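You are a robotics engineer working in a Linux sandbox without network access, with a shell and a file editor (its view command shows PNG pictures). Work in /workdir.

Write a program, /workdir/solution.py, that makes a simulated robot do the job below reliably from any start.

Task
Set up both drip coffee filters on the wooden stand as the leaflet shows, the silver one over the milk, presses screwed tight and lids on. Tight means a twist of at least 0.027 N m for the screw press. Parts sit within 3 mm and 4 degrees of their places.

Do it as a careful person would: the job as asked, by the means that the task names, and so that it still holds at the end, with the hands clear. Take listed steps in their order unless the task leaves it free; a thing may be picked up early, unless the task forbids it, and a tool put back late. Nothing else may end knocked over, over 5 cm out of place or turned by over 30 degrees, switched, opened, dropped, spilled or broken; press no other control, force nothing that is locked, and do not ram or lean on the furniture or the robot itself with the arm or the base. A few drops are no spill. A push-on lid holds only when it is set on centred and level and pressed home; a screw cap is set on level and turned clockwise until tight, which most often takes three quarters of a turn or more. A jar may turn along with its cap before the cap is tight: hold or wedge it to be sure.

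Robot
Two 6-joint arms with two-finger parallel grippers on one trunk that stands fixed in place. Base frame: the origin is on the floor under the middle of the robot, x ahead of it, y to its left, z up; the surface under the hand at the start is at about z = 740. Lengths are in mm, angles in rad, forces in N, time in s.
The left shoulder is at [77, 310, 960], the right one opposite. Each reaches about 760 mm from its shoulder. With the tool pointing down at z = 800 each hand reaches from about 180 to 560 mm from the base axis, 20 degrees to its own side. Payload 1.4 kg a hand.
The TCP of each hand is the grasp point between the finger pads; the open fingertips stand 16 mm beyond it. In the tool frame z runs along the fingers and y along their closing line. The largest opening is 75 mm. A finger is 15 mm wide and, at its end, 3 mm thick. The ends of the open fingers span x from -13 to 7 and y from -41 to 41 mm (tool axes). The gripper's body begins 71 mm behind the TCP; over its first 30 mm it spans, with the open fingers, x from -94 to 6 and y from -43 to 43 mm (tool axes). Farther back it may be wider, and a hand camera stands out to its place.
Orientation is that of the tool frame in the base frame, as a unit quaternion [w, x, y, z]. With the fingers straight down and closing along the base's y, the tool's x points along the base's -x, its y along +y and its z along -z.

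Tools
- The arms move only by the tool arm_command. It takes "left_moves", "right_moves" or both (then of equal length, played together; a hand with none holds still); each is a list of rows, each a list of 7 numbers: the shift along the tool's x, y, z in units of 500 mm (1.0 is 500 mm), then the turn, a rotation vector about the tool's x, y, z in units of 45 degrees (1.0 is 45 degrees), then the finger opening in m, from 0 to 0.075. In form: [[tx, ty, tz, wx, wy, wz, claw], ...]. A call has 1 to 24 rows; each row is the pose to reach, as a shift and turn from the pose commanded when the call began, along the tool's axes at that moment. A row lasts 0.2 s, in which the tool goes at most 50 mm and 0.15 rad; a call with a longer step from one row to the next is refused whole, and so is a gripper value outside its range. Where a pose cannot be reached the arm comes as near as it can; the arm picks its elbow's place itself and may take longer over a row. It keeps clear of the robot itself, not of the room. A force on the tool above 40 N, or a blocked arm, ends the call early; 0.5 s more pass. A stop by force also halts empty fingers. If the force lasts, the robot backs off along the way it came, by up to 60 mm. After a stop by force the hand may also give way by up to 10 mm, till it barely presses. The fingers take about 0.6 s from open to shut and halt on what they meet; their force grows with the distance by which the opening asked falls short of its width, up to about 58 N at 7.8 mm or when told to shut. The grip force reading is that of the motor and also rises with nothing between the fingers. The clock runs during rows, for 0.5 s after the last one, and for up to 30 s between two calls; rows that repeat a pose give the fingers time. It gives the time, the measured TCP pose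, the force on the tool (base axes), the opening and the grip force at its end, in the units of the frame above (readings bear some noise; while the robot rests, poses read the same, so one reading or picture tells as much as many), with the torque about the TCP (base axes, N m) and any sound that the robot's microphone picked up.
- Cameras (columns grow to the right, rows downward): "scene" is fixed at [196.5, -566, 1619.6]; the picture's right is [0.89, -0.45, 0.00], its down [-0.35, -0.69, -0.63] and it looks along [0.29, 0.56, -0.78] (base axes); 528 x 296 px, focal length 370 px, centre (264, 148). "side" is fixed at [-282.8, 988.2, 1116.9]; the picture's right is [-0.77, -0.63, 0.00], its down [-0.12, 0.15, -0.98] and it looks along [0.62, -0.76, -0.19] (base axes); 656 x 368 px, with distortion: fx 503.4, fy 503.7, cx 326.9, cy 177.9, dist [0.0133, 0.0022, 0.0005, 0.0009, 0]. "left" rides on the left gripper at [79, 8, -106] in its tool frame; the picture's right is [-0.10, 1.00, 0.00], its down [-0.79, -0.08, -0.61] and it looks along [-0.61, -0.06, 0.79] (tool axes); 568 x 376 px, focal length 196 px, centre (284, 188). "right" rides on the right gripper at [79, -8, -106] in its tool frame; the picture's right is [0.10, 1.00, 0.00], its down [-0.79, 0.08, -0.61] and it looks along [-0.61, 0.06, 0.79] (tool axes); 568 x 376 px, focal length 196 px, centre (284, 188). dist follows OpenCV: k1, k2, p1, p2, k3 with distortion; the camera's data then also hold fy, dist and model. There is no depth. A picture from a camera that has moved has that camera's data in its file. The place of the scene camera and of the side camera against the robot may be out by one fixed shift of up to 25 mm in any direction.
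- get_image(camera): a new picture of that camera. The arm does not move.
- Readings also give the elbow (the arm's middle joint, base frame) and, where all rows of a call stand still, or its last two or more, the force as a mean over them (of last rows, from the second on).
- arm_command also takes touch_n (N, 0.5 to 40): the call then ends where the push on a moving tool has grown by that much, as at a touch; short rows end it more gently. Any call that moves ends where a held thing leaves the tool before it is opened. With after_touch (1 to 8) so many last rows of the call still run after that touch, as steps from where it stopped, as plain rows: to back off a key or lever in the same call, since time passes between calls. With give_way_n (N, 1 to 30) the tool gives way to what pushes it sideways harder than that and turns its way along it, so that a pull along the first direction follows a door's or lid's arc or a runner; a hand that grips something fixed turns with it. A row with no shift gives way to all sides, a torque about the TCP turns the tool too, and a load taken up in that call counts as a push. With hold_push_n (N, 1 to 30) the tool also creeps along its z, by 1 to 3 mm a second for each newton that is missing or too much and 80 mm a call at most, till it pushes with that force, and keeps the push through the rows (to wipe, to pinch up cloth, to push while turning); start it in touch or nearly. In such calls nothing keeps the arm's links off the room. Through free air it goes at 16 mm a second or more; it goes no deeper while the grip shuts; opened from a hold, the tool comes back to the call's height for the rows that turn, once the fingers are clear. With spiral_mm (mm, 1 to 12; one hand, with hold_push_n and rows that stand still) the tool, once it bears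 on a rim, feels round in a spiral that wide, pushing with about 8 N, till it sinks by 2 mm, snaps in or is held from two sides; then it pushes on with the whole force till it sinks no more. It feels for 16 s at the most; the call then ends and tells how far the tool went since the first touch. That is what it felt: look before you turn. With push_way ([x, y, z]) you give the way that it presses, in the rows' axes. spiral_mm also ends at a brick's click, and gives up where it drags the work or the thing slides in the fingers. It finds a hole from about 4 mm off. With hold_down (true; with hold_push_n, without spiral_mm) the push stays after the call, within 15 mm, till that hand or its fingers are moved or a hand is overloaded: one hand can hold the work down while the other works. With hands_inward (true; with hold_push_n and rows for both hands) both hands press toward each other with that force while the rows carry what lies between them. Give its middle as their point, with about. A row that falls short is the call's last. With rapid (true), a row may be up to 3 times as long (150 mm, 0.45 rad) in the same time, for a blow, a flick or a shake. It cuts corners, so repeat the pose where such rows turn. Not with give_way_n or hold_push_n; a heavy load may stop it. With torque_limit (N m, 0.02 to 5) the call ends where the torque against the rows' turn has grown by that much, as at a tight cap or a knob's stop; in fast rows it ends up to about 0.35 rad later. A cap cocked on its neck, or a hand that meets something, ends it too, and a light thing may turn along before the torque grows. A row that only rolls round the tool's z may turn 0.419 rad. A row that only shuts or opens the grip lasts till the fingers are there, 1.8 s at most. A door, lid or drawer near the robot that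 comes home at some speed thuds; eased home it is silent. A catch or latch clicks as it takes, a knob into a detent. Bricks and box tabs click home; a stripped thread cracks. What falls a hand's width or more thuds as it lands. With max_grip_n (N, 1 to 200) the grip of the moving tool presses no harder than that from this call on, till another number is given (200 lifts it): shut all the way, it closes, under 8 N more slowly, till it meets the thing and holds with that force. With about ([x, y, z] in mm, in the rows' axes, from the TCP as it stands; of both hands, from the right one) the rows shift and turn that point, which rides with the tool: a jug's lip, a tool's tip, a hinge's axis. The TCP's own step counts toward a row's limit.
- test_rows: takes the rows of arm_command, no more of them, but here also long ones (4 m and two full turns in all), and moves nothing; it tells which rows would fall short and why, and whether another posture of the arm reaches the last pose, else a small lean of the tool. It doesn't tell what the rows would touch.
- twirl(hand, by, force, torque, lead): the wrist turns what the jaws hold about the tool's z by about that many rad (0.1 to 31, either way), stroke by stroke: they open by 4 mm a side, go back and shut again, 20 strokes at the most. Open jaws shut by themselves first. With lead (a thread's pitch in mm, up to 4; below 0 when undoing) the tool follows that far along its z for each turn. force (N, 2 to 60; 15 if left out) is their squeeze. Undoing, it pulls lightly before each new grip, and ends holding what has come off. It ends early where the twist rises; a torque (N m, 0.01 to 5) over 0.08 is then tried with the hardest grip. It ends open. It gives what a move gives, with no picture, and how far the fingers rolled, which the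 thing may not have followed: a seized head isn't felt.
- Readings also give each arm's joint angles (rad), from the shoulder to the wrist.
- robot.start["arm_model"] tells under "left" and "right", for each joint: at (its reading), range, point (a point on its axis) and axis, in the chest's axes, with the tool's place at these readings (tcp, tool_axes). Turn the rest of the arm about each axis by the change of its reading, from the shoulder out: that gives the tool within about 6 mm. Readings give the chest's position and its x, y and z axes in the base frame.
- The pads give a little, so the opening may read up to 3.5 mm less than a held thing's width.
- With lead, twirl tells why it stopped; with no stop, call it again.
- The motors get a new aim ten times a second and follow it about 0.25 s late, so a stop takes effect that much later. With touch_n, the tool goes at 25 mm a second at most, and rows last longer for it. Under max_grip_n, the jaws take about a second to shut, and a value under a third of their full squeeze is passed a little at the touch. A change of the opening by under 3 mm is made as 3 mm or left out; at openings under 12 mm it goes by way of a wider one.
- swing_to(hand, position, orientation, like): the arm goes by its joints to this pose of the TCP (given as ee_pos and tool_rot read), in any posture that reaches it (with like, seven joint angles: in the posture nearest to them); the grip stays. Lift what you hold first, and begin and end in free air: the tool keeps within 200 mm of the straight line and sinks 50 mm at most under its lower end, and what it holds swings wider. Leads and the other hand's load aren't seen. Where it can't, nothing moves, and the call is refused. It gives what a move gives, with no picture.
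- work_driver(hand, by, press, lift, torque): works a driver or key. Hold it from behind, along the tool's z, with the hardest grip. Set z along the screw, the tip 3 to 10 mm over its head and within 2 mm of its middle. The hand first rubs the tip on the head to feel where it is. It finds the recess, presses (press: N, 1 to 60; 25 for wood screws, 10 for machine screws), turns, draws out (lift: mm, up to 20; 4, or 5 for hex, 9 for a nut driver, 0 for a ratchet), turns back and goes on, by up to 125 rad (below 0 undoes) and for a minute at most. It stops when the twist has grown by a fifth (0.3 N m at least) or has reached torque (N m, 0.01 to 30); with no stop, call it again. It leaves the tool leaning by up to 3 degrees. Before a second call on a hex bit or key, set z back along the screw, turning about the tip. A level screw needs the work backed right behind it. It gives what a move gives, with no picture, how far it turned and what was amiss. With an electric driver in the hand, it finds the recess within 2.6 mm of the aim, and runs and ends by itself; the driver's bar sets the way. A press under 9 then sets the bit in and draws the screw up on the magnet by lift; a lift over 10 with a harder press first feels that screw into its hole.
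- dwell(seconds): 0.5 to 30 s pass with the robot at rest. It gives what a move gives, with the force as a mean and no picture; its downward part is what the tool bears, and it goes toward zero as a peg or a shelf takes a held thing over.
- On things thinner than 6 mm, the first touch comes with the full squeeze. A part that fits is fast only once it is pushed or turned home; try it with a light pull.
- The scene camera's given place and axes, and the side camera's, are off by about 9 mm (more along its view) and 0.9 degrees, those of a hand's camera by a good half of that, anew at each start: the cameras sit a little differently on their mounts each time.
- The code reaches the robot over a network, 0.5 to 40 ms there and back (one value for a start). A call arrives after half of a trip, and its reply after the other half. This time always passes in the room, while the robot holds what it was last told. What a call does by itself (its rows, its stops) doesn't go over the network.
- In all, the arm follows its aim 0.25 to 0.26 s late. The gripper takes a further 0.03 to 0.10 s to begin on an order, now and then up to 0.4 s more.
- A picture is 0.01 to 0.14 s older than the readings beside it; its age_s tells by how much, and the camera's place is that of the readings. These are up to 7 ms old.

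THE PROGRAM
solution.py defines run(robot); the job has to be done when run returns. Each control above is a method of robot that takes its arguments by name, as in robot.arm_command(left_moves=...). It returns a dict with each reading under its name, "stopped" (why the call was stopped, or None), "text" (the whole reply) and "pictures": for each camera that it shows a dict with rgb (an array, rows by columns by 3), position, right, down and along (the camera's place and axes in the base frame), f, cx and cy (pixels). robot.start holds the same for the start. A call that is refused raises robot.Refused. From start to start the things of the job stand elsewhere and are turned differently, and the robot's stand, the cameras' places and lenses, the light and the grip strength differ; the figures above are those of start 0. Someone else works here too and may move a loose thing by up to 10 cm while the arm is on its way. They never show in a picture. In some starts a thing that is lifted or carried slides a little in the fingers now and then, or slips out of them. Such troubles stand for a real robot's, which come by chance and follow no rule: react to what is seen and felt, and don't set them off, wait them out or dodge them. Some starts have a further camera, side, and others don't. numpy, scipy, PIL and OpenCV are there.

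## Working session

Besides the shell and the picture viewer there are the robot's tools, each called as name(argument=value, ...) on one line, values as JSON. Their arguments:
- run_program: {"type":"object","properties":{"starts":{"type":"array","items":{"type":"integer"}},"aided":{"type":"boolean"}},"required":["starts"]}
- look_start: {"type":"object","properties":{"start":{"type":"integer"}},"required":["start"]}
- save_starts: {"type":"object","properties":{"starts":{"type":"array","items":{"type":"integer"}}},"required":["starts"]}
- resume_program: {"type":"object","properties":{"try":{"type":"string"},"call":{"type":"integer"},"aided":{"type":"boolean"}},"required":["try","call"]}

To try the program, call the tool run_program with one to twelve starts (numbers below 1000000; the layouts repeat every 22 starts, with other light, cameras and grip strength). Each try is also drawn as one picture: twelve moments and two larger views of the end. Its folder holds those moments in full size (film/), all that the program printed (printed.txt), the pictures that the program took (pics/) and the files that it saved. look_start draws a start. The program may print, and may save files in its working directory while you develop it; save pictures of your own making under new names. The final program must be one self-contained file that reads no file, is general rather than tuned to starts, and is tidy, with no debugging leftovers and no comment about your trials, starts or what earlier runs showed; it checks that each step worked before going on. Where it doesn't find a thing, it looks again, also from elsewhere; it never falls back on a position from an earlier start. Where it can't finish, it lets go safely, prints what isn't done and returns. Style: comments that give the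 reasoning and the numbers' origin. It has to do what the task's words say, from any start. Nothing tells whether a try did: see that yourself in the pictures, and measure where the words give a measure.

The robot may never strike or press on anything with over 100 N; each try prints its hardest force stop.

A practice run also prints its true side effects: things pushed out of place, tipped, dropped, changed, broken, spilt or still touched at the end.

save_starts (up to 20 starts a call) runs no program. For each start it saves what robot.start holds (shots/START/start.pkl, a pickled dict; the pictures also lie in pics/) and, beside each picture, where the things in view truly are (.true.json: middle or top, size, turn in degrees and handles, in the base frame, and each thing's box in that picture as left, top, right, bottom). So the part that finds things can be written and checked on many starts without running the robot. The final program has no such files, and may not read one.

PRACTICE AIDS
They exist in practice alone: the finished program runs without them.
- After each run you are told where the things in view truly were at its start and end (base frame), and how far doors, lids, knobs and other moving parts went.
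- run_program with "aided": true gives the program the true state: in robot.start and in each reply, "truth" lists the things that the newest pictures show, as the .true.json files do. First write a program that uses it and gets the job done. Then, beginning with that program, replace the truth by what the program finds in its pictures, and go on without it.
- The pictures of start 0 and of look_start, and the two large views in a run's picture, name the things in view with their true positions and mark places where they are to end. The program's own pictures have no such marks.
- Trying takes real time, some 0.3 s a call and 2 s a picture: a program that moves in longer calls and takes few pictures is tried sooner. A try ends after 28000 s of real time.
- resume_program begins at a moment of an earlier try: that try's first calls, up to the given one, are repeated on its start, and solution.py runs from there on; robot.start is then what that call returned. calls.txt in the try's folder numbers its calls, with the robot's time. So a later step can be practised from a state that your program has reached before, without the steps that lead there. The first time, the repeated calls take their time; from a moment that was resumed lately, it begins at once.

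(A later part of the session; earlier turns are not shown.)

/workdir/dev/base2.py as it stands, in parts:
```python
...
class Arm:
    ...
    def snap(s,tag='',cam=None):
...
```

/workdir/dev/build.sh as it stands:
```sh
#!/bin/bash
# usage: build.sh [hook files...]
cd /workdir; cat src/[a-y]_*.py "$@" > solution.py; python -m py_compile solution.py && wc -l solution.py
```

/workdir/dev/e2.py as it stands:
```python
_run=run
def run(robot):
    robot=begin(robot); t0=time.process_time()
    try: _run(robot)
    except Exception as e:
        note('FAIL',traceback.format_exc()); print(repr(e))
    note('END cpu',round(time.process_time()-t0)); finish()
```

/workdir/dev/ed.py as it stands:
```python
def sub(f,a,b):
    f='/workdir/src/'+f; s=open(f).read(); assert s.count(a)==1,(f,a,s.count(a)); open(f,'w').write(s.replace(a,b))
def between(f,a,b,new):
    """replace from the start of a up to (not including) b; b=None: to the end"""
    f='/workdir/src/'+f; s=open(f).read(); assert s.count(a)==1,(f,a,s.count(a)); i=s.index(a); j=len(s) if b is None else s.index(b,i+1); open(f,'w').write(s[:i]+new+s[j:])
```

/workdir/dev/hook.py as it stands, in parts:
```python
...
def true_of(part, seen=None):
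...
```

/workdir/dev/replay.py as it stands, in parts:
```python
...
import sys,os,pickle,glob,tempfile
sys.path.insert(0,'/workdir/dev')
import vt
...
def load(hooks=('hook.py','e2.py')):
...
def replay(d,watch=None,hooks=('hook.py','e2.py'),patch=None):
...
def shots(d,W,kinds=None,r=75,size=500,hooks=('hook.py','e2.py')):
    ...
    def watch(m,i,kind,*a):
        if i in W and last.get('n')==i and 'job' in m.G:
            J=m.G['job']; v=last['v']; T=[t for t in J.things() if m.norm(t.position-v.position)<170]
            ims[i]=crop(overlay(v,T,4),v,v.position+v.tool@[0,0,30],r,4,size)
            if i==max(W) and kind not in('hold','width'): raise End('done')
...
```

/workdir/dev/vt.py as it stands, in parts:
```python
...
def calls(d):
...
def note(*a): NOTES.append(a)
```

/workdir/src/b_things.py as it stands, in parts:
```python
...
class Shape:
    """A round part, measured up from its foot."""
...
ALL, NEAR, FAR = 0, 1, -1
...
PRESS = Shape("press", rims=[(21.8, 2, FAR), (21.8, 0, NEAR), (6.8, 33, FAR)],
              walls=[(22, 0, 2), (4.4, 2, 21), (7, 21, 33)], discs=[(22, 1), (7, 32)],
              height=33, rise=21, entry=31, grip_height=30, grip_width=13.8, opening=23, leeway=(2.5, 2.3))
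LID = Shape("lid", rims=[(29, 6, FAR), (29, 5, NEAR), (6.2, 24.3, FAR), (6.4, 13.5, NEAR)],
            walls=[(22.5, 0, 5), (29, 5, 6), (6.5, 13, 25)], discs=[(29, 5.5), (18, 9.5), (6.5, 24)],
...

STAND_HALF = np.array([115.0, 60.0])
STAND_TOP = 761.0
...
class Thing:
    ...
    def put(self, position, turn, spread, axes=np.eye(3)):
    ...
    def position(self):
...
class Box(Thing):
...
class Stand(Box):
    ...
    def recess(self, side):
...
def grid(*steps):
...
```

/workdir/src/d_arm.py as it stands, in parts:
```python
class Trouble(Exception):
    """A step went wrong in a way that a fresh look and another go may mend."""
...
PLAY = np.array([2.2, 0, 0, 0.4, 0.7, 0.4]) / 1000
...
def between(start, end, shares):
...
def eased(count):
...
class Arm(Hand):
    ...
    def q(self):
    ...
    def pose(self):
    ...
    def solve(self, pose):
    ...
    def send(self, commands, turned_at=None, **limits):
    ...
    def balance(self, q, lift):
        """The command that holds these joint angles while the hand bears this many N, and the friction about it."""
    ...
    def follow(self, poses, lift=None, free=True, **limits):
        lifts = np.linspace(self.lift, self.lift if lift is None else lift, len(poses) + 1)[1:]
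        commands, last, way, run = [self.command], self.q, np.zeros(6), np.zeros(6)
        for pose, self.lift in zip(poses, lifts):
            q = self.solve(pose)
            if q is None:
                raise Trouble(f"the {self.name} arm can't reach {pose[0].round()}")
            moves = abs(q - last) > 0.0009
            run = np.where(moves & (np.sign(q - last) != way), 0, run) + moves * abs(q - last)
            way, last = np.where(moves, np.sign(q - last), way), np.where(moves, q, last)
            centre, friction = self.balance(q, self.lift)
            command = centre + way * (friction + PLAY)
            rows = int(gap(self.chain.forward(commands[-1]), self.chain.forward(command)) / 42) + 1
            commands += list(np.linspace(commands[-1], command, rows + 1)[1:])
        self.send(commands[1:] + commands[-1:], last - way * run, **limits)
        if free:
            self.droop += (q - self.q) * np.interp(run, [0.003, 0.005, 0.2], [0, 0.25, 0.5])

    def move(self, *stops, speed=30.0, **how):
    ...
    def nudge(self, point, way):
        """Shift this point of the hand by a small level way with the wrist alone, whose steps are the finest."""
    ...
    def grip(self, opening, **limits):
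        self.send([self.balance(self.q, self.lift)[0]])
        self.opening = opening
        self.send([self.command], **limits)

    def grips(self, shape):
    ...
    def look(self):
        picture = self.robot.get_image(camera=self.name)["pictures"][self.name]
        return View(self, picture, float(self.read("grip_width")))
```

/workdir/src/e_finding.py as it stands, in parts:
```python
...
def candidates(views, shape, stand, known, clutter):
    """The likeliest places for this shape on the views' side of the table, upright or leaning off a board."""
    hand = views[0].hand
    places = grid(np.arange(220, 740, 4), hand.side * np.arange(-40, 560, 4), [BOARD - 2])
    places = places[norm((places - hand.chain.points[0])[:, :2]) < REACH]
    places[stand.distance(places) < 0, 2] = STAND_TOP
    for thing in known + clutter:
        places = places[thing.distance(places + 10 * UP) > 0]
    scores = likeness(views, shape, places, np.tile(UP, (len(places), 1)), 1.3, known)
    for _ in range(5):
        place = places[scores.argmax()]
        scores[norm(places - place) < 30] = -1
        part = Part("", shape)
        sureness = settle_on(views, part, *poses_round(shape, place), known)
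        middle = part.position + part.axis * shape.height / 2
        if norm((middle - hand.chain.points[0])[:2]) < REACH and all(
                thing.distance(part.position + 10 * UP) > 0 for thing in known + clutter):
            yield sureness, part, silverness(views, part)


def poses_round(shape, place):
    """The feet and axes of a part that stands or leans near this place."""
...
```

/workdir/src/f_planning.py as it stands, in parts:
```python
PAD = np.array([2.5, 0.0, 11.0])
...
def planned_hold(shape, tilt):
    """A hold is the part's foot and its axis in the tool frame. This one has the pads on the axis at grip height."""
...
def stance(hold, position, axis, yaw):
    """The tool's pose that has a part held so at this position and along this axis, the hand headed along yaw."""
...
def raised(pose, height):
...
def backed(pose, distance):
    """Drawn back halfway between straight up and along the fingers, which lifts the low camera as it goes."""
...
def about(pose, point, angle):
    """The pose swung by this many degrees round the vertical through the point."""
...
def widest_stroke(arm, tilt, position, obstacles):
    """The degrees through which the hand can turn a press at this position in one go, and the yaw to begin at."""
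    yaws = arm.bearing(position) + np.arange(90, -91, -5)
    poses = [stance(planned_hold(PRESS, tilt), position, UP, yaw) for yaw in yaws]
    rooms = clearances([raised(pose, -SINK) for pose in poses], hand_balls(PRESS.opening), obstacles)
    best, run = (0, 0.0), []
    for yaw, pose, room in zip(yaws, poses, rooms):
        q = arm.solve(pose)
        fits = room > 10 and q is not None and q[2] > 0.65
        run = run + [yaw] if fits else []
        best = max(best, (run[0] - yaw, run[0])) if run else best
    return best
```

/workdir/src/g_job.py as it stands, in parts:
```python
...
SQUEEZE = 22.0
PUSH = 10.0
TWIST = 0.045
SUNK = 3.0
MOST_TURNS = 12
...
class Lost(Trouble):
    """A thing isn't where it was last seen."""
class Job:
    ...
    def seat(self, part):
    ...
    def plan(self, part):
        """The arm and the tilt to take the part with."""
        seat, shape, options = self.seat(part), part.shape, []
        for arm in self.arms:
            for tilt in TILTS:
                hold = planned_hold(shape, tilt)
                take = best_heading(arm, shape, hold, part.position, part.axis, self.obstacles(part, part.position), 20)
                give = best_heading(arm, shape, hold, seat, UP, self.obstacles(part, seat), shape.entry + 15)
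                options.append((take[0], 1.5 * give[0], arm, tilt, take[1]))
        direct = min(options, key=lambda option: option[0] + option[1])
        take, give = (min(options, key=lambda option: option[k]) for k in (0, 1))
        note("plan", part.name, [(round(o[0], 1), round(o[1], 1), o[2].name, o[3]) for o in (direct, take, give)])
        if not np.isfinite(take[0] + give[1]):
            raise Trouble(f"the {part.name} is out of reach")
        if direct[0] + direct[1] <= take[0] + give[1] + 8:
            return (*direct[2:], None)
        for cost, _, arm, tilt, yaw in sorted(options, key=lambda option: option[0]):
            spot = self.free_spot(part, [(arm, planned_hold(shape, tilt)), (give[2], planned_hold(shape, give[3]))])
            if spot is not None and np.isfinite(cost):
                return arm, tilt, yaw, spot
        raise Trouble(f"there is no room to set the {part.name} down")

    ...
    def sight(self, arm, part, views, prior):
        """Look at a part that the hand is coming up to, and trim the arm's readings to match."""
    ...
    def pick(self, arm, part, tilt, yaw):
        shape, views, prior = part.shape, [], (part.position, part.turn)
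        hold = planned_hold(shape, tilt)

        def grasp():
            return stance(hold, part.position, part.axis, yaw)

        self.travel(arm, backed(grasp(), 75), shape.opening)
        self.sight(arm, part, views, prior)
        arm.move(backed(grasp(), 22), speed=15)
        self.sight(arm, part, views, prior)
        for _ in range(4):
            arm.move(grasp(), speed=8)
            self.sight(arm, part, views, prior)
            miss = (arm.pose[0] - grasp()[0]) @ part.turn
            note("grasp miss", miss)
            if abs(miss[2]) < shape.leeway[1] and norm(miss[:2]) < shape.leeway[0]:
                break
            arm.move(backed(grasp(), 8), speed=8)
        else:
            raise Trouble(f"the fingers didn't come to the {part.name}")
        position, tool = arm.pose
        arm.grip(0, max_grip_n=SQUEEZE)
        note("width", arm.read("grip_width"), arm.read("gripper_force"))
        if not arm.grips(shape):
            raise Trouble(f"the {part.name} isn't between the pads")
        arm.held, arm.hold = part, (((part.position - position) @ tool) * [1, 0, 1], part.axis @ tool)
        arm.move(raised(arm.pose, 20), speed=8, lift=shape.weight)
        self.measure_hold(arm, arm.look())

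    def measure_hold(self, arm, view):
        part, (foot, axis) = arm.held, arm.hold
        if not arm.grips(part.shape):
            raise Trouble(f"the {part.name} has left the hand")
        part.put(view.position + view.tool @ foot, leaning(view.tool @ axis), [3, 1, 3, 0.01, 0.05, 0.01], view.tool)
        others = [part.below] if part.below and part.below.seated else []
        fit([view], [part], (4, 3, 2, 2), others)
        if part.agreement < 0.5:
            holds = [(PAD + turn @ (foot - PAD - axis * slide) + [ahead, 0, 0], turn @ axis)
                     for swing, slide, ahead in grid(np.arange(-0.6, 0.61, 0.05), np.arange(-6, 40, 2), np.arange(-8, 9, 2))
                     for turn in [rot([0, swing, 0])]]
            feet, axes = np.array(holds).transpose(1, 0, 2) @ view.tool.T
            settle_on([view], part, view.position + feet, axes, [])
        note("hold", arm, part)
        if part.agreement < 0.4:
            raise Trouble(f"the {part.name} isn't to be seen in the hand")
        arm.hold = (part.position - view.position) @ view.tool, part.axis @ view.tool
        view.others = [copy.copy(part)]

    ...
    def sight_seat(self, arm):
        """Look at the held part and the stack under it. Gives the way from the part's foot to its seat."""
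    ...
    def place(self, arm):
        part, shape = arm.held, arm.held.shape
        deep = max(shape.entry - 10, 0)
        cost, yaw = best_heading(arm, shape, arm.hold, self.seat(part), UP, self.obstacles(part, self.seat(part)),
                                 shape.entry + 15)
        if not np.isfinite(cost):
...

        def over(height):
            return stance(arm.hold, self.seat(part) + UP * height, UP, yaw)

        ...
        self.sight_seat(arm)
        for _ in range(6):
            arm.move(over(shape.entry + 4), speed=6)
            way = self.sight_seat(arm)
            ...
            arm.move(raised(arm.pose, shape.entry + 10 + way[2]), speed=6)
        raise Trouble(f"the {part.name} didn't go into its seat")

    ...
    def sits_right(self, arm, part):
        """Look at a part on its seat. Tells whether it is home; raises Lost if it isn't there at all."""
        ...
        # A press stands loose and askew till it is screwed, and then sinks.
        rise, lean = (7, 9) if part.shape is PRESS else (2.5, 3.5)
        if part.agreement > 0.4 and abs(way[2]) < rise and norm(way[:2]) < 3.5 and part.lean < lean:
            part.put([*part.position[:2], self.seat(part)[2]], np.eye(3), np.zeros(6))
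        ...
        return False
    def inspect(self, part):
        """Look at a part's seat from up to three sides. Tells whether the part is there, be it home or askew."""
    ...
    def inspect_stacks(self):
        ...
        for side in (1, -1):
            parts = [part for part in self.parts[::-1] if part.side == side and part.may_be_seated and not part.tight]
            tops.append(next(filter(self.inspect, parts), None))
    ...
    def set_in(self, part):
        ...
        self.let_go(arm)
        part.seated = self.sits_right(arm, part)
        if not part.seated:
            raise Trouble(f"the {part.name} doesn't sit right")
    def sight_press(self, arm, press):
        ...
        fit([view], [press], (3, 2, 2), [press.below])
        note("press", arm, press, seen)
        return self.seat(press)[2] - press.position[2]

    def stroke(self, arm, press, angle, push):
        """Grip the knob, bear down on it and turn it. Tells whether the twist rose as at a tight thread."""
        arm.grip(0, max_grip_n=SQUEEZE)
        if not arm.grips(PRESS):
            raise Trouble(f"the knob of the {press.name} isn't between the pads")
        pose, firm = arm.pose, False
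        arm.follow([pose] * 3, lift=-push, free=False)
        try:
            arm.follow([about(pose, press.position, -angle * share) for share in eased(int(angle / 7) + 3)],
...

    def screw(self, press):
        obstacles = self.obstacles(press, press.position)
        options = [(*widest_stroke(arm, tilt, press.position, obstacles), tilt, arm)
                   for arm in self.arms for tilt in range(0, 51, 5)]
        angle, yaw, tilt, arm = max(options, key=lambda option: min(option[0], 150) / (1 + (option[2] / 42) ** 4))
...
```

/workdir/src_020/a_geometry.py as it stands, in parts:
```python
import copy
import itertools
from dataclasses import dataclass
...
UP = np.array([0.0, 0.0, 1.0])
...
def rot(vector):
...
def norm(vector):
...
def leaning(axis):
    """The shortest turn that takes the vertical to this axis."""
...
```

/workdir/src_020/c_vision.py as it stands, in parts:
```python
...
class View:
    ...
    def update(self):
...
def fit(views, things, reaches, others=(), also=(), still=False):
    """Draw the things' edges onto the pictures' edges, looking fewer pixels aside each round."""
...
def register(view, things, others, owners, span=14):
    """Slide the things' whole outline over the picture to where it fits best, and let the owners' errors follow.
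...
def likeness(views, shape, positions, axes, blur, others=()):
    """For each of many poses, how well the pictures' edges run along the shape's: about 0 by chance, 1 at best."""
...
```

View /workdir/pics/a.png

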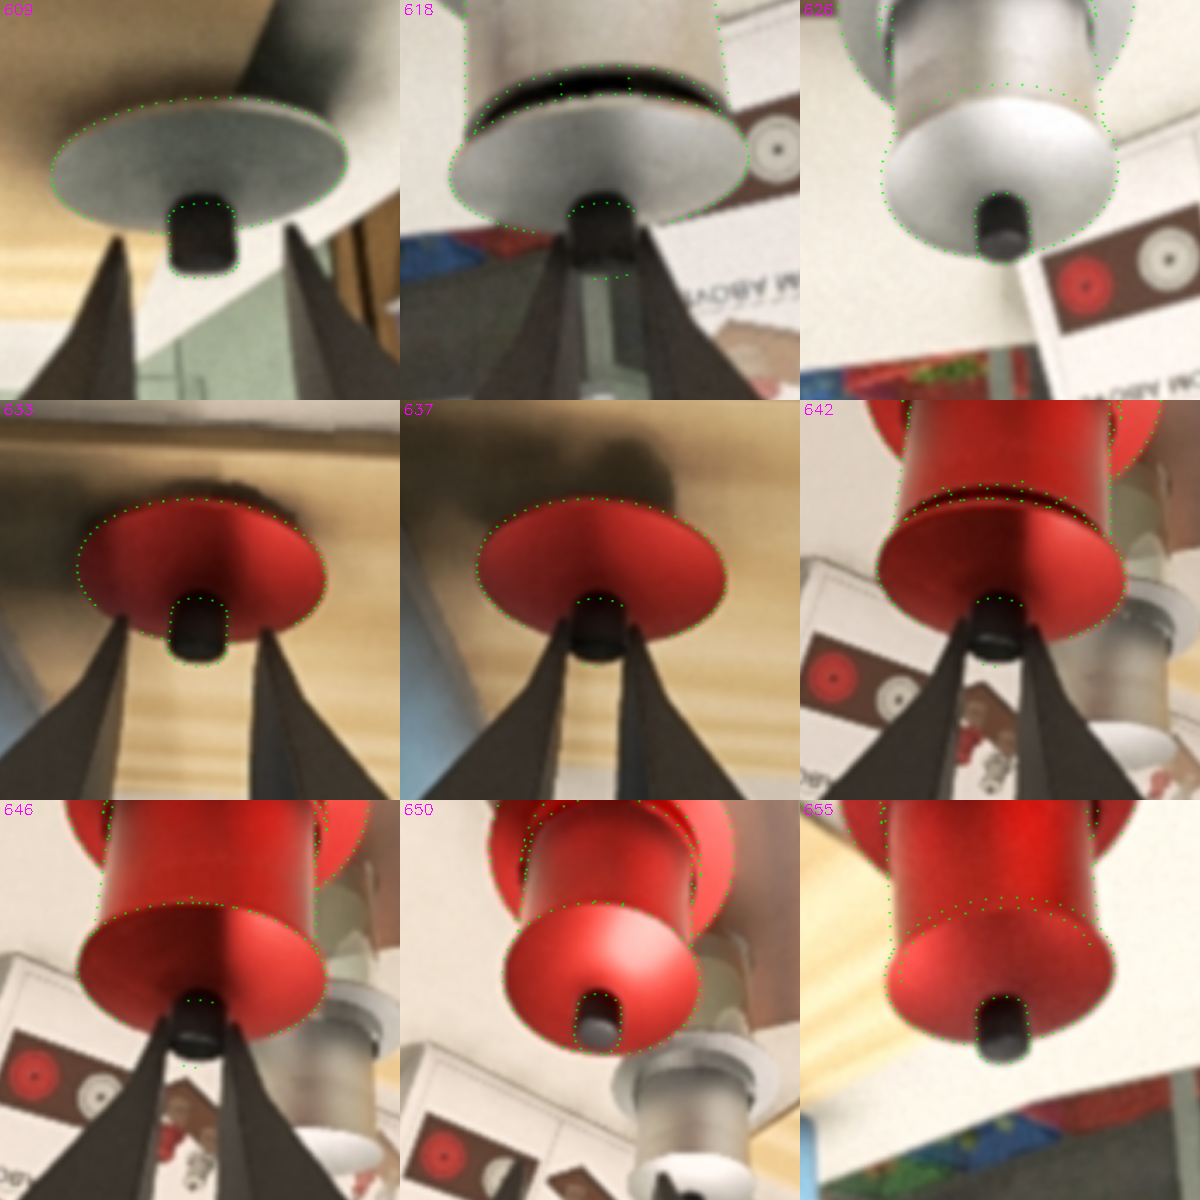

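```bash
cd /workdir && cp -r src src_024 && cd dev && cat >> hook.py <<'E'
SNAP = open('snaps.pkl', 'wb')
def dump_state(J):
    th = lambda t: dict(position=t.position, turn=t.turn, **{k: getattr(t, k) for k in ('seated', 'tight', 'may_be_seated', 'half', 'top') if hasattr(t, k)})
    return dict(stand=th(J.stand), parts=[th(p) for p in J.parts], clutter=[th(c) for c in J.clutter], gauge={k: G[k] for k in ('turn', 'mine', 'true') if k in G},
                arms=[dict(value=a.error.value.copy(), held=a.held and J.parts.index(a.held), **{k: copy.deepcopy(getattr(a, k)) for k in ('mount_shift', 'play', 'trim', 'hold', 'droop', 'opening')}) for a in J.arms])
def snapped(name):
    old = getattr(Job, name)
    def new(J, arm, *a, **k):
        if name != 'sight' or not a[1]:
            _dump((name, G['r'].n + 1, J.arms.index(arm), J.parts.index(a[0]) if a else None, dump_state(J)), SNAP); SNAP.flush()
        return old(J, arm, *a, **k)
    setattr(Job, name, new)
_dump = pickle.dump
for _n in ('sight', 'sight_seat', 'sits_right', 'sight_press'): snapped(_n)
E
cat > mksnaps.py <<'E'
import sys,replay,shutil,io,contextlib
for d in sys.argv[1:]:
    with contextlib.redirect_stdout(io.StringIO()): replay.replay(d)
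    shutil.copy('snaps.pkl',f'/workdir/runs/{d}/snaps.pkl')
E
cat > snap.py <<'E'
"""cases(run, kinds) -> (name, n, J, arm, part, truth lookup); the job is in the state just before that look"""
import sys,pickle,numpy as np
sys.path.insert(0,'/workdir/dev')
import replay,vt
m=replay.load(hooks=('hook.py',)); m._dump=lambda *a:None; m.note=lambda *a:None
np.set_printoptions(precision=1,suppress=True,linewidth=190)
def cases(d,kinds,shapes=None,ns=None):
    C=vt.calls(d)
    class R:
        start=C[0][2]
        def get_image(s,camera): return C[s.n][2]
    r=R(); m.G['r']=r; J=m.Job(r)
    for name,n,ai,pi,S in vt.calls(f'/workdir/runs/{d}/snaps.pkl'):
        if name not in kinds or n>=len(C) or ns and n not in ns: continue
        J.stand=m.Stand([0,0],0); J.clutter=[m.Box([0,0],0,c['half'],c['top']) for c in S['clutter']]
        for t,s in zip([J.stand]+J.parts+J.clutter,[S['stand']]+S['parts']+S['clutter']):
            t.put(s['position'],s['turn'],np.zeros(6)); t.__dict__.update({k:s[k] for k in ('seated','tight','may_be_seated') if k in s})
        for a,s in zip(J.arms,S['arms']):
            a.error.value[:]=s['value']; a.__dict__.update({k:v for k,v in s.items() if k!='value'}); a.held=None if s['held'] is None else J.parts[s['held']]
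            a.reading=next(C[i][2] for i in range(n,-1,-1) if C[i][0]!='get_image')
        m.G.update(S['gauge']); r.n=n; r.seen=[t for t in C[n][2].get('truth',[]) if 'size' in t]
        arm=J.arms[ai]; part=arm.held if pi is None else J.parts[pi]
        if shapes is None or part.shape.name in shapes: yield name,n,J,arm,part
def rel(J,arm,part):
    """(mine, true) offsets from the seat in the hand's heading"""
    t=m.true_of(part); u=m.true_of(part.below or J.stand); Y=m.rot(m.UP*np.arctan2(-arm.pose[1][0,1],arm.pose[1][1,1]))
    mine=(part.position-(part.below.position if part.below else J.stand.recess(part.side)))*[1,1,0]@Y+m.UP*(part.position[2]-J.seat(part)[2])
    if not(t and u): return mine,None
    c=np.array(u['centre'],float)
    if part.below is None:
        d=m.rot(m.UP*np.radians(u['yaw']))[:,0]*60; c=min(c+d,c-d,key=lambda p:m.norm(p[:2]-t['centre'][:2]))
    return mine,(np.array(t['centre'])-c)*[1,1,0]@Y+m.UP*(t['centre'][2]-part.shape.height/2-J.seat(part)[2])
E
cat > t22.py <<'E'
from snap import *
import glob,os
def score(runs,shapes,show=False):
    out={}
    for d in runs:
        for name,n,J,arm,part in cases(d,['sight_seat'],shapes):
            try: J.sight_seat(arm)
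            except m.Trouble as e: print(d,n,e); continue
            mine,true=rel(J,arm,part)
            if true is not None and part.shape.entry-1<true[2]<part.shape.entry+12: out.setdefault((part.shape.name,part.side),{}).setdefault(d,[]).append(np.r_[mine-true,part.agreement*10])
    for k,v in sorted(out.items()):
        a=np.array([np.mean(x,0) for x in v.values()]); print(k,'mean',a.mean(0),'sd',a.std(0),'ahead',a[:,0],flush=True)
def runs(*pre): return sorted(os.path.basename(os.path.dirname(f)) for p in pre for f in glob.glob(f'/workdir/runs/{p}*/snaps.pkl'))
if __name__=='__main__': score(runs(*sys.argv[1].split(',')),sys.argv[2:] or None)
E
(python mksnaps.py 024_start2 & python mksnaps.py 024_start13 024_start0 024_start3; wait) && time python t22.py 024
```

```text
024_start3 217 the red filter's saucer isn't where it was
('chamber', -1) mean [-1.1  0.1  0.8  8.6] sd [0.3 0.3 0.1 0.3] ahead [-1.1 -0.7 -1.5 -0.9]
('chamber', 1) mean [-0.8  0.3  0.6  8.5] sd [0.5 0.3 0.6 0.8] ahead [-0.5 -0.9 -1.5 -0.2]
('glass', -1) mean [ 0.2 -0.1  0.2  6.9] sd [1.2 0.6 0.7 0.3] ahead [ 0.7  0.8  0.9 -1.8]
('glass', 1) mean [ 0.5 -0.3  0.5  7.7] sd [0.9 0.3 0.7 0.3] ahead [ 0.5  2.  -0.5  0. ]
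('lid', -1) mean [2.6 0.1 0.7 8.4] sd [0. 0. 0. 0.] ahead [2.6]
('lid', 1) mean [ 0.7 -0.4  1.9  7.8] sd [0. 0. 0. 0.] ahead [0.7]
('press', -1) mean [ 0.6 -0.   0.   8.2] sd [1.2 0.5 0.3 0.8] ahead [ 2.5 -0.3  0.4 -0.4]
('press', 1) mean [ 1.4 -0.1 -0.   8.4] sd [2.2 0.3 0.3 0.8] ahead [ 0.2 -0.7  1.2  5. ]
('saucer', -1) mean [1.1 0.1 0.6 7.6] sd [0.6 0.5 0.4 0.4] ahead [1.7 1.6 0.1 1.1]
('saucer', 1) mean [ 0.3 -0.1  0.9  7.2] sd [0.6 0.5 0.4 0.8] ahead [-0.2  1.1 -0.3  0.7]
real	0m11.821s
user	0m10.519s
sys	0m1.477s
```

```bash
cd /workdir/dev && python - <<'E'
from ed import *
# shapes
between('b_things.py','LID = Shape(','STAND_HALF = ','''LID = Shape("lid", rims=[(28.6, 7, FAR), (28.6, 6, NEAR), (6.2, 24.6, FAR), (6.4, 13.3, NEAR)],
            walls=[(22.5, 0, 6), (29, 6, 7), (6.5, 13, 25)], discs=[(28.6, 6.5), (18, 10), (6.5, 24)],
            height=25, rise=46, entry=6, grip_height=21.5, grip_width=12.8, opening=30, leeway=(2.5, 2.3))

''')
# arm: joints that are to stay are aimed at where their motors are
sub('d_arm.py','command = centre + way * (friction + PLAY)','command = centre + np.where(way, way * (friction + PLAY), -self.play)')
sub('d_arm.py','self.send([self.balance(self.q, self.lift)[0]])','self.send([self.balance(self.motors, self.lift)[0]])')
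sub('f_planning.py','fits = room > 10 and q is not None and q[2] > 0.65','fits = room > 10 and q is not None and q[2] > 0.65 and arm.solve(backed(pose, 45)) is not None')
# pick with feedback
between('g_job.py','''        for _ in range(4):
            arm.move(grasp(), speed=8)''','''        position, tool = arm.pose''','''        for _ in range(5):
            arm.move(grasp(aside), speed=8)
            self.sight(arm, part, views, prior)
            miss = arm.pose[0] - grasp()[0]
            note("grasp miss", miss)
            if abs(miss @ part.axis) < shape.leeway[1] and norm(np.cross(miss, part.axis)) < shape.leeway[0]:
                break
            aside = np.clip(aside - 0.6 * miss, -4, 4)
            arm.move(backed(grasp(), 8), speed=8)
        else:
            raise Trouble(f"the fingers didn't come to the {part.name}")
''')
sub('g_job.py','''        hold = planned_hold(shape, tilt)

        def grasp():
            return stance(hold, part.position, part.axis, yaw)
''','''        hold, aside = planned_hold(shape, tilt), np.zeros(3)

        def grasp(shift=0):
            return stance(hold, part.position + shift, part.axis, yaw)
''')
between('g_job.py','''        part.put(view.position + view.tool @ foot, leaning(view.tool @ axis), [3, 1''','''        note("hold", arm, part)''','''        others, finds = [part.below] if part.below and part.below.seated else [], []
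        # The part may have slid or swung between the pads, so the search widens till it fits well.
        for search in ("as it was", "slid", "swung"):
            part.put(view.position + view.tool @ foot, leaning(view.tool @ axis), [3, 1, 3, 0.01, 0.05, 0.01], view.tool)
            if search == "slid":
                register(view, [part], others, [part], span=18)
            if search == "swung":
                moves = grid(np.arange(-0.6, 0.61, 0.05), np.arange(-6, 30, 2), np.arange(-8, 9, 2))
                feet, axes = np.array([(PAD + turn @ (foot - PAD - axis * slide) + [ahead, 0, 0], turn @ axis)
                                       for swing, slide, ahead in moves for turn in [rot([0, swing, 0])]]).swapaxes(0, 1)
                best = likeness([view], part.shape, view.position + feet @ view.tool.T, axes @ view.tool.T, 1.2).argmax()
                part.put(view.position + view.tool @ feet[best], leaning(view.tool @ axes[best]), part.error.spread, view.tool)
            fit([view], [part], (4, 3, 2, 2) if search == "as it was" else (3, 2, 2), others)
            finds.append((part.agreement - 0.03 * len(finds), part.position, part.turn))
            if part.agreement > 0.72:
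                break
        part.agreement, position, turn = max(finds, key=lambda find: find[0])
        part.put(position, turn, np.zeros(6))
''')
between('g_job.py','''        for _ in range(6):
            arm.move(over(shape.entry + 4)''','''        raise Trouble(f"the {part.name} didn't go into''','''        for aim in AIMS @ rot(UP * np.radians(yaw))[:, :2].T:
            arm.move(over(shape.entry + 4, aim), speed=6)
            way = self.sight_seat(arm) + aim
            for _ in range(6):
                if 1.0 < norm(way[:2]) < 5:
                    arm.nudge(part.position, way)
                    way = self.sight_seat(arm) + aim
            if norm(way[:2]) < 1.6:
                position, tool = goal = raised(arm.pose, way[2] + deep - 2.5)
                arm.move(goal, speed=4, free=False)
                felt = (arm.pose[0] - position + (arm.pose[1] - tool) @ arm.hold[0])[2] - 2.5
                way = self.sight_seat(arm)
                note("felt", round(felt, 1))
                if max(felt, -way[2] - deep) < min(shape.entry, 8) / 2 + 0.3:
                    if deep:
                        arm.move(over(-1), speed=5, free=False)
                    return
            arm.move(raised(arm.pose, shape.entry + 10 + way[2]), speed=6)
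''')
sub('g_job.py','''        def over(height):
            return stance(arm.hold, self.seat(part) + UP * height, UP, yaw)''','''        def over(height, aim=0):
            return stance(arm.hold, self.seat(part) + aim + UP * height, UP, yaw)''')
sub('g_job.py','deep = max(shape.entry - 10, 0)','deep = shape.entry - 8 if shape is PRESS else 0')
sub('g_job.py','''PUSH = 10.0
''','''AIMS = np.array([(-0.6, 0), (-2, 0), (1.2, 0), (-0.6, 1.2), (-0.6, -1.2), (3, 0), (-3.5, 0)])
PUSH = 10.0
''')
sub('g_job.py','SUNK = 3.0','SUNK = 2.0')
sub('g_job.py','''        rise, lean = (7, 9) if part.shape is PRESS else (2.5, 3.5)
        if part.agreement > 0.4 and abs(way[2]) < rise and norm(way[:2]) < 3.5 and part.lean < lean:''','''        rise, lean = (7, 9) if part.shape is PRESS else (3, 3.5)
        if part.agreement > part.shape.sure + 0.17 and abs(way[2]) < rise and norm(way[:2]) < 3.5 and part.lean < lean:''')
sub('g_job.py','''        part.seated = self.sits_right(arm, part)
        if not part.seated:''','''        with contextlib.suppress(Lost):
            part.seated = self.sits_right(arm, part)
        if not part.seated and not (self.inspect(part) and part.seated):''')
sub('a_geometry.py','import copy\n','import contextlib\nimport copy\n')
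sub('g_job.py','''        note("press", arm, press, seen)
''','''        note("press", arm, press, seen)
        if press.agreement < 0.45:
            raise Lost(f"the {press.name} isn't to be seen in its chamber")
''')
sub('g_job.py','''        if not arm.grips(PRESS):
            raise Trouble(f"the knob of the {press.name} isn't between the pads")
        pose, firm = arm.pose, False
''','''        if not arm.grips(PRESS):
            arm.grip(PRESS.opening)
            raise Missed(f"the knob of the {press.name} isn't between the pads")
        pose, firm = arm.pose, False
''')
E
python t22.py 024; python - <<'E'
import sys; sys.path.insert(0,'/workdir/dev')
import vt,numpy as np
C=vt.calls('024_start2')
for i in (366,367,369,370): r=C[i][2]; print(i,r['right_ee_pos'],r['right_joint angles'],r['right_grip_width'],r['right_contact_force'])
from t22 import *
for rims in ([(21.8,2,-1),(21.8,0,1),(6.8,33,-1)],[(21.8,2.3,0),(21.8,0,1),(6.8,33,-1)],[(21.6,2.5,0),(21.6,0,1),(6.8,33,-1)],[(21.6,2.2,-1),(21.6,0,1),(6.8,32.7,-1),(7,21,1),(4,2.2,1)],[(21.6,2.3,0),(21.6,0,1),(6.8,32.7,-1),(7,21,1),(4,2.2,1)]):
  for st in (4.4,4.1):
    m.PRESS.rims=rims; m.PRESS.walls[1]=(st,2,21); print(rims,st); score(runs('024'),['press'])
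E
```

```text
024_start3 217 the red filter's saucer isn't where it was
('chamber', -1) mean [-1.1  0.1  0.8  8.6] sd [0.3 0.3 0.1 0.3] ahead [-1.1 -0.7 -1.5 -0.9]
('chamber', 1) mean [-0.8  0.3  0.6  8.5] sd [0.5 0.3 0.6 0.8] ahead [-0.5 -0.9 -1.5 -0.2]
('glass', -1) mean [ 0.2 -0.1  0.2  6.8] sd [1.1 0.7 0.7 0.4] ahead [ 0.7  0.8  0.9 -1.8]
('glass', 1) mean [ 0.5 -0.3  0.5  7.7] sd [0.9 0.3 0.7 0.3] ahead [ 0.5  2.  -0.5  0. ]
('lid', -1) mean [1.2 0.  0.7 8.8] sd [0. 0. 0. 0.] ahead [1.2]
('lid', 1) mean [-0.8 -0.4  1.6  8.2] sd [0. 0. 0. 0.] ahead [-0.8]
('press', -1) mean [-0.1 -0.1  0.   8.4] sd [0.3 0.5 0.3 0.4] ahead [-0.1 -0.3  0.4 -0.4]
('press', 1) mean [ 0.7 -0.1  0.   8.4] sd [1.  0.3 0.3 0.8] ahead [ 0.2 -0.7  1.2  2. ]
('saucer', -1) mean [1.1 0.1 0.6 7.6] sd [0.6 0.5 0.4 0.4] ahead [1.7 1.6 0.1 1.1]
('saucer', 1) mean [ 0.3 -0.1  0.9  7.2] sd [0.6 0.5 0.4 0.8] ahead [-0.2  1.1 -0.3  0.7]
366 [594.3, -12.1, 905.0] [0.546, 0.993, 0.0, 0.761, 0.73, 1.862, 0.386] 23.4 [0.3, -0.2, -1.3]
367 [603.2, -19.3, 909.3] [0.407, 1.018, 0.0, 0.71, 0.754, 1.19, -0.487] 23.4 [-0.4, 0.1, -0.4]
369 [602.1, -18.6, 906.6] [0.408, 1.019, 0.0, 0.716, 0.752, 1.19, -0.485] 23.4 [-1.8, 0.0, 0.0]
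370 [602.4, -18.3, 911.3] [0.41, 1.018, 0.0, 0.703, 0.761, 1.19, -0.487] 0.0 [0.6, 0.3, 1.5]
[(21.8, 2, -1), (21.8, 0, 1), (6.8, 33, -1)] 4.4
('press', -1) mean [-0.1 -0.1  0.   8.4] sd [0.3 0.5 0.3 0.4] ahead [-0.1 -0.3  0.4 -0.4]
('press', 1) mean [ 0.7 -0.1  0.   8.4] sd [1.  0.3 0.3 0.8] ahead [ 0.2 -0.7  1.2  2. ]
[(21.8, 2, -1), (21.8, 0, 1), (6.8, 33, -1)] 4.1
('press', -1) mean [-0.1 -0.   0.   8.2] sd [0.4 0.6 0.3 0.4] ahead [-0.1 -0.3  0.5 -0.5]
('press', 1) mean [ 0.7 -0.1  0.   8.2] sd [1.  0.3 0.3 0.7] ahead [ 0.2 -0.6  1.2  2. ]
[(21.8, 2.3, 0), (21.8, 0, 1), (6.8, 33, -1)] 4.4
('press', -1) mean [-0.1 -0.1 -0.1  8. ] sd [0.2 0.5 0.2 0.4] ahead [-0.  -0.4  0.2 -0.3]
('press', 1) mean [ 0.4 -0.1 -0.1  7.8] sd [0.8 0.3 0.4 0.8] ahead [ 0.3 -0.8  0.8  1.5]
[(21.8, 2.3, 0), (21.8, 0, 1), (6.8, 33, -1)] 4.1
('press', -1) mean [-0.1 -0.1 -0.1  7.8] sd [0.3 0.5 0.3 0.3] ahead [ 0.2 -0.4  0.2 -0.3]
('press', 1) mean [ 0.5 -0.1 -0.1  7.6] sd [0.8 0.3 0.3 0.8] ahead [ 0.3 -0.7  0.8  1.4]
[(21.6, 2.5, 0), (21.6, 0, 1), (6.8, 33, -1)] 4.4
('press', -1) mean [-0.7 -0.1  0.1  8. ] sd [0.2 0.6 0.3 0.4] ahead [-0.6 -0.9 -0.4 -0.9]
('press', 1) mean [ 0.1 -0.1 -0.   7.9] sd [1.1 0.2 0.4 0.8] ahead [-0.5 -1.2  0.4  1.7]
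[(21.6, 2.5, 0), (21.6, 0, 1), (6.8, 33, -1)] 4.1
('press', -1) mean [-0.7 -0.1  0.1  7.8] sd [0.3 0.6 0.3 0.4] ahead [-0.5 -0.9 -0.3 -0.9]
('press', 1) mean [ 0.1 -0.1 -0.1  7.7] sd [0.9 0.3 0.4 0.7] ahead [-0.5 -1.1  0.4  1.4]
[(21.6, 2.2, -1), (21.6, 0, 1), (6.8, 32.7, -1), (7, 21, 1), (4, 2.2, 1)] 4.4
('press', -1) mean [-1.  -0.1  0.5  8.3] sd [0.5 0.6 0.3 0.4] ahead [-1.3 -1.2 -0.2 -1.3]
('press', 1) mean [-0.1 -0.1  0.2  8.3] sd [0.9 0.2 0.4 0.8] ahead [-0.6 -1.4  0.7  0.8]
[(21.6, 2.2, -1), (21.6, 0, 1), (6.8, 32.7, -1), (7, 21, 1), (4, 2.2, 1)] 4.1
('press', -1) mean [-1.  -0.1  0.4  8.1] sd [0.5 0.6 0.3 0.3] ahead [-1.3 -1.1 -0.1 -1.4]
('press', 1) mean [-0.1 -0.1  0.2  8. ] sd [0.9 0.2 0.4 0.7] ahead [-0.7 -1.3  0.7  0.7]
[(21.6, 2.3, 0), (21.6, 0, 1), (6.8, 32.7, -1), (7, 21, 1), (4, 2.2, 1)] 4.4
('press', -1) mean [-1.  -0.1  0.4  7.9] sd [0.2 0.5 0.2 0.3] ahead [-1.  -1.1 -0.6 -1. ]
('press', 1) mean [ 0.  -0.1  0.1  7.7] sd [1.1 0.2 0.4 0.8] ahead [-0.6 -1.3  0.3  1.7]
[(21.6, 2.3, 0), (21.6, 0, 1), (6.8, 32.7, -1), (7, 21, 1), (4, 2.2, 1)] 4.1
('press', -1) mean [-0.9 -0.1  0.4  7.8] sd [0.2 0.6 0.3 0.3] ahead [-1.  -1.1 -0.6 -1.1]
('press', 1) mean [ 0.1 -0.1  0.1  7.6] sd [1.1 0.2 0.4 0.8] ahead [-0.6 -1.2  0.2  1.8]
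```

```bash
cd /workdir/dev && python - <<'E'
from ed import *
between('g_job.py','''        if not arm.grips(PRESS):
            arm.grip(PRESS.opening)''','''    def screw(self''','''        pose, firm = arm.pose, False
        if arm.grips(PRESS):
            arm.follow([pose] * 3, lift=-push, free=False)
            try:
                arm.follow([about(pose, press.position, -angle * share) for share in eased(int(angle / 7) + 3)],
                           free=False, torque_limit=TWIST)
            except Stopped as stop:
                if "torque" not in str(stop):
                    raise
                firm = True
            note("stroke", arm, press, firm)
            arm.follow([arm.pose] * 2, lift=0.0, free=False)
        arm.grip(PRESS.opening)
        return firm

''')
sub('g_job.py','for arm in self.arms for tilt in range(0, 51, 5)]','for arm in self.arms for tilt in range(10, 51, 5)]')
sub('b_things.py','height=33, rise=21, entry=31, grip_height=30,','height=33, rise=21, entry=31, grip_height=28.5,')
E
cat t12b.py; python - <<'E'
import sys; sys.path.insert(0,'/workdir/dev')
from snap import *
for name,n,J,arm,part in cases('024_start3',['sight_seat'],ns=[200,202,210,217,356,362]):
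    try: J.sight_seat(arm); print(n,*rel(J,arm,part),'%.2f'%part.agreement)
    except m.Trouble as e: print(n,e)
E
time python t12b.py
```

```text
exec(open('t12.py').read().split("if __name__")[0])
for s in range(22):
    J=world(s); o=''
    for p in J.parts[:8]: p.put(J.seat(p),np.eye(3),np.zeros(6)); p.seated=True
    for press in J.parts[6:8]:
        ob=J.obstacles(press,press.position)
        op=[(*widest_stroke(a,t,press.position,ob),t,a) for a in J.arms for t in range(0,51,5)]
        angle,yaw,tilt,arm=max(op,key=lambda o:min(o[0],150)/(1+(o[2]/42)**4))
        o+='  r%3.0f %s t%2d %3.0f from %+4.0f'%(norm((press.position-arm.chain.points[0])[:2]),arm.name[0],tilt,angle,yaw-arm.bearing(press.position))
    print(s,o,end='\n' if s%2 else ' |')
200 [ 1.5 -2.8 28.9] [ 2.3 -3.4 29. ] 0.82
202 [-1.  -1.8  7.2] [ 0.8 -2.1  7. ] 0.76
210 [-0.1 -0.5  0.4] [1.4 0.1 1. ] 0.77
217 the red filter's saucer isn't where it was
356 [-3.2 -0.9 37.6] [-4.  -0.8 37.5] 0.70
362 [-4.4  0.5 35.7] [-5.8  0.6 35.5] 0.71
0   r454 r t10 180 from  +90  r542 r t30 100 from  +50 |1   r473 l t20 150 from  +75  r466 l t15 150 from  +75
2   r619 r t40  40 from  +20  r511 r t25 120 from  +60 |3   r540 l t35 120 from  +60  r452 l t10 180 from  +90
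4   r589 l t40  80 from  +40  r526 r t30 120 from  +60 |5   r495 l t25 140 from  +70  r444 r t 5 180 from  +90
6   r495 l t25 140 from  +70  r523 r t25 110 from  +55 |7   r526 l t30 120 from  +60  r448 l t 5 180 from  +90
8   r439 l t 5 180 from  +90  r501 l t25 130 from  +65 |9   r464 l t10 150 from  +75  r569 r t35  90 from  +45
10   r563 r t35  90 from  +45  r444 r t 5 180 from  +90 |11   r571 l t40 100 from  +50  r461 r t10 150 from  +75
12   r509 r t25 130 from  +65  r579 r t35  80 from  +40 |13   r546 l t30 100 from  +50  r523 r t25 110 from  +55
14   r505 l t25 130 from  +65  r552 r t30  90 from  +45 |15   r444 l t 5 180 from  +90  r486 r t25 150 from  +75
16   r447 r t 5 180 from  +90  r539 r t35 120 from  +60 |17   r461 r t10 160 from  +80  r536 r t30 110 from  +55
18   r432 l t 5 180 from  +90  r499 r t25 130 from  +65 |19   r472 l t15 145 from  +70  r533 r t30 110 from  +55
20   r466 l t15 160 from  +80  r585 l t40  90 from  +45 |21   r574 l t40 100 from  +50  r497 r t25 140 from  +70
real	0m8.961s
user	0m8.962s
sys	0m0.075s
```

```bash
cd /workdir
dev/build.sh dev/hook.py dev/e2.py && cp -r src src_025
```

```text
1612 solution.py
```

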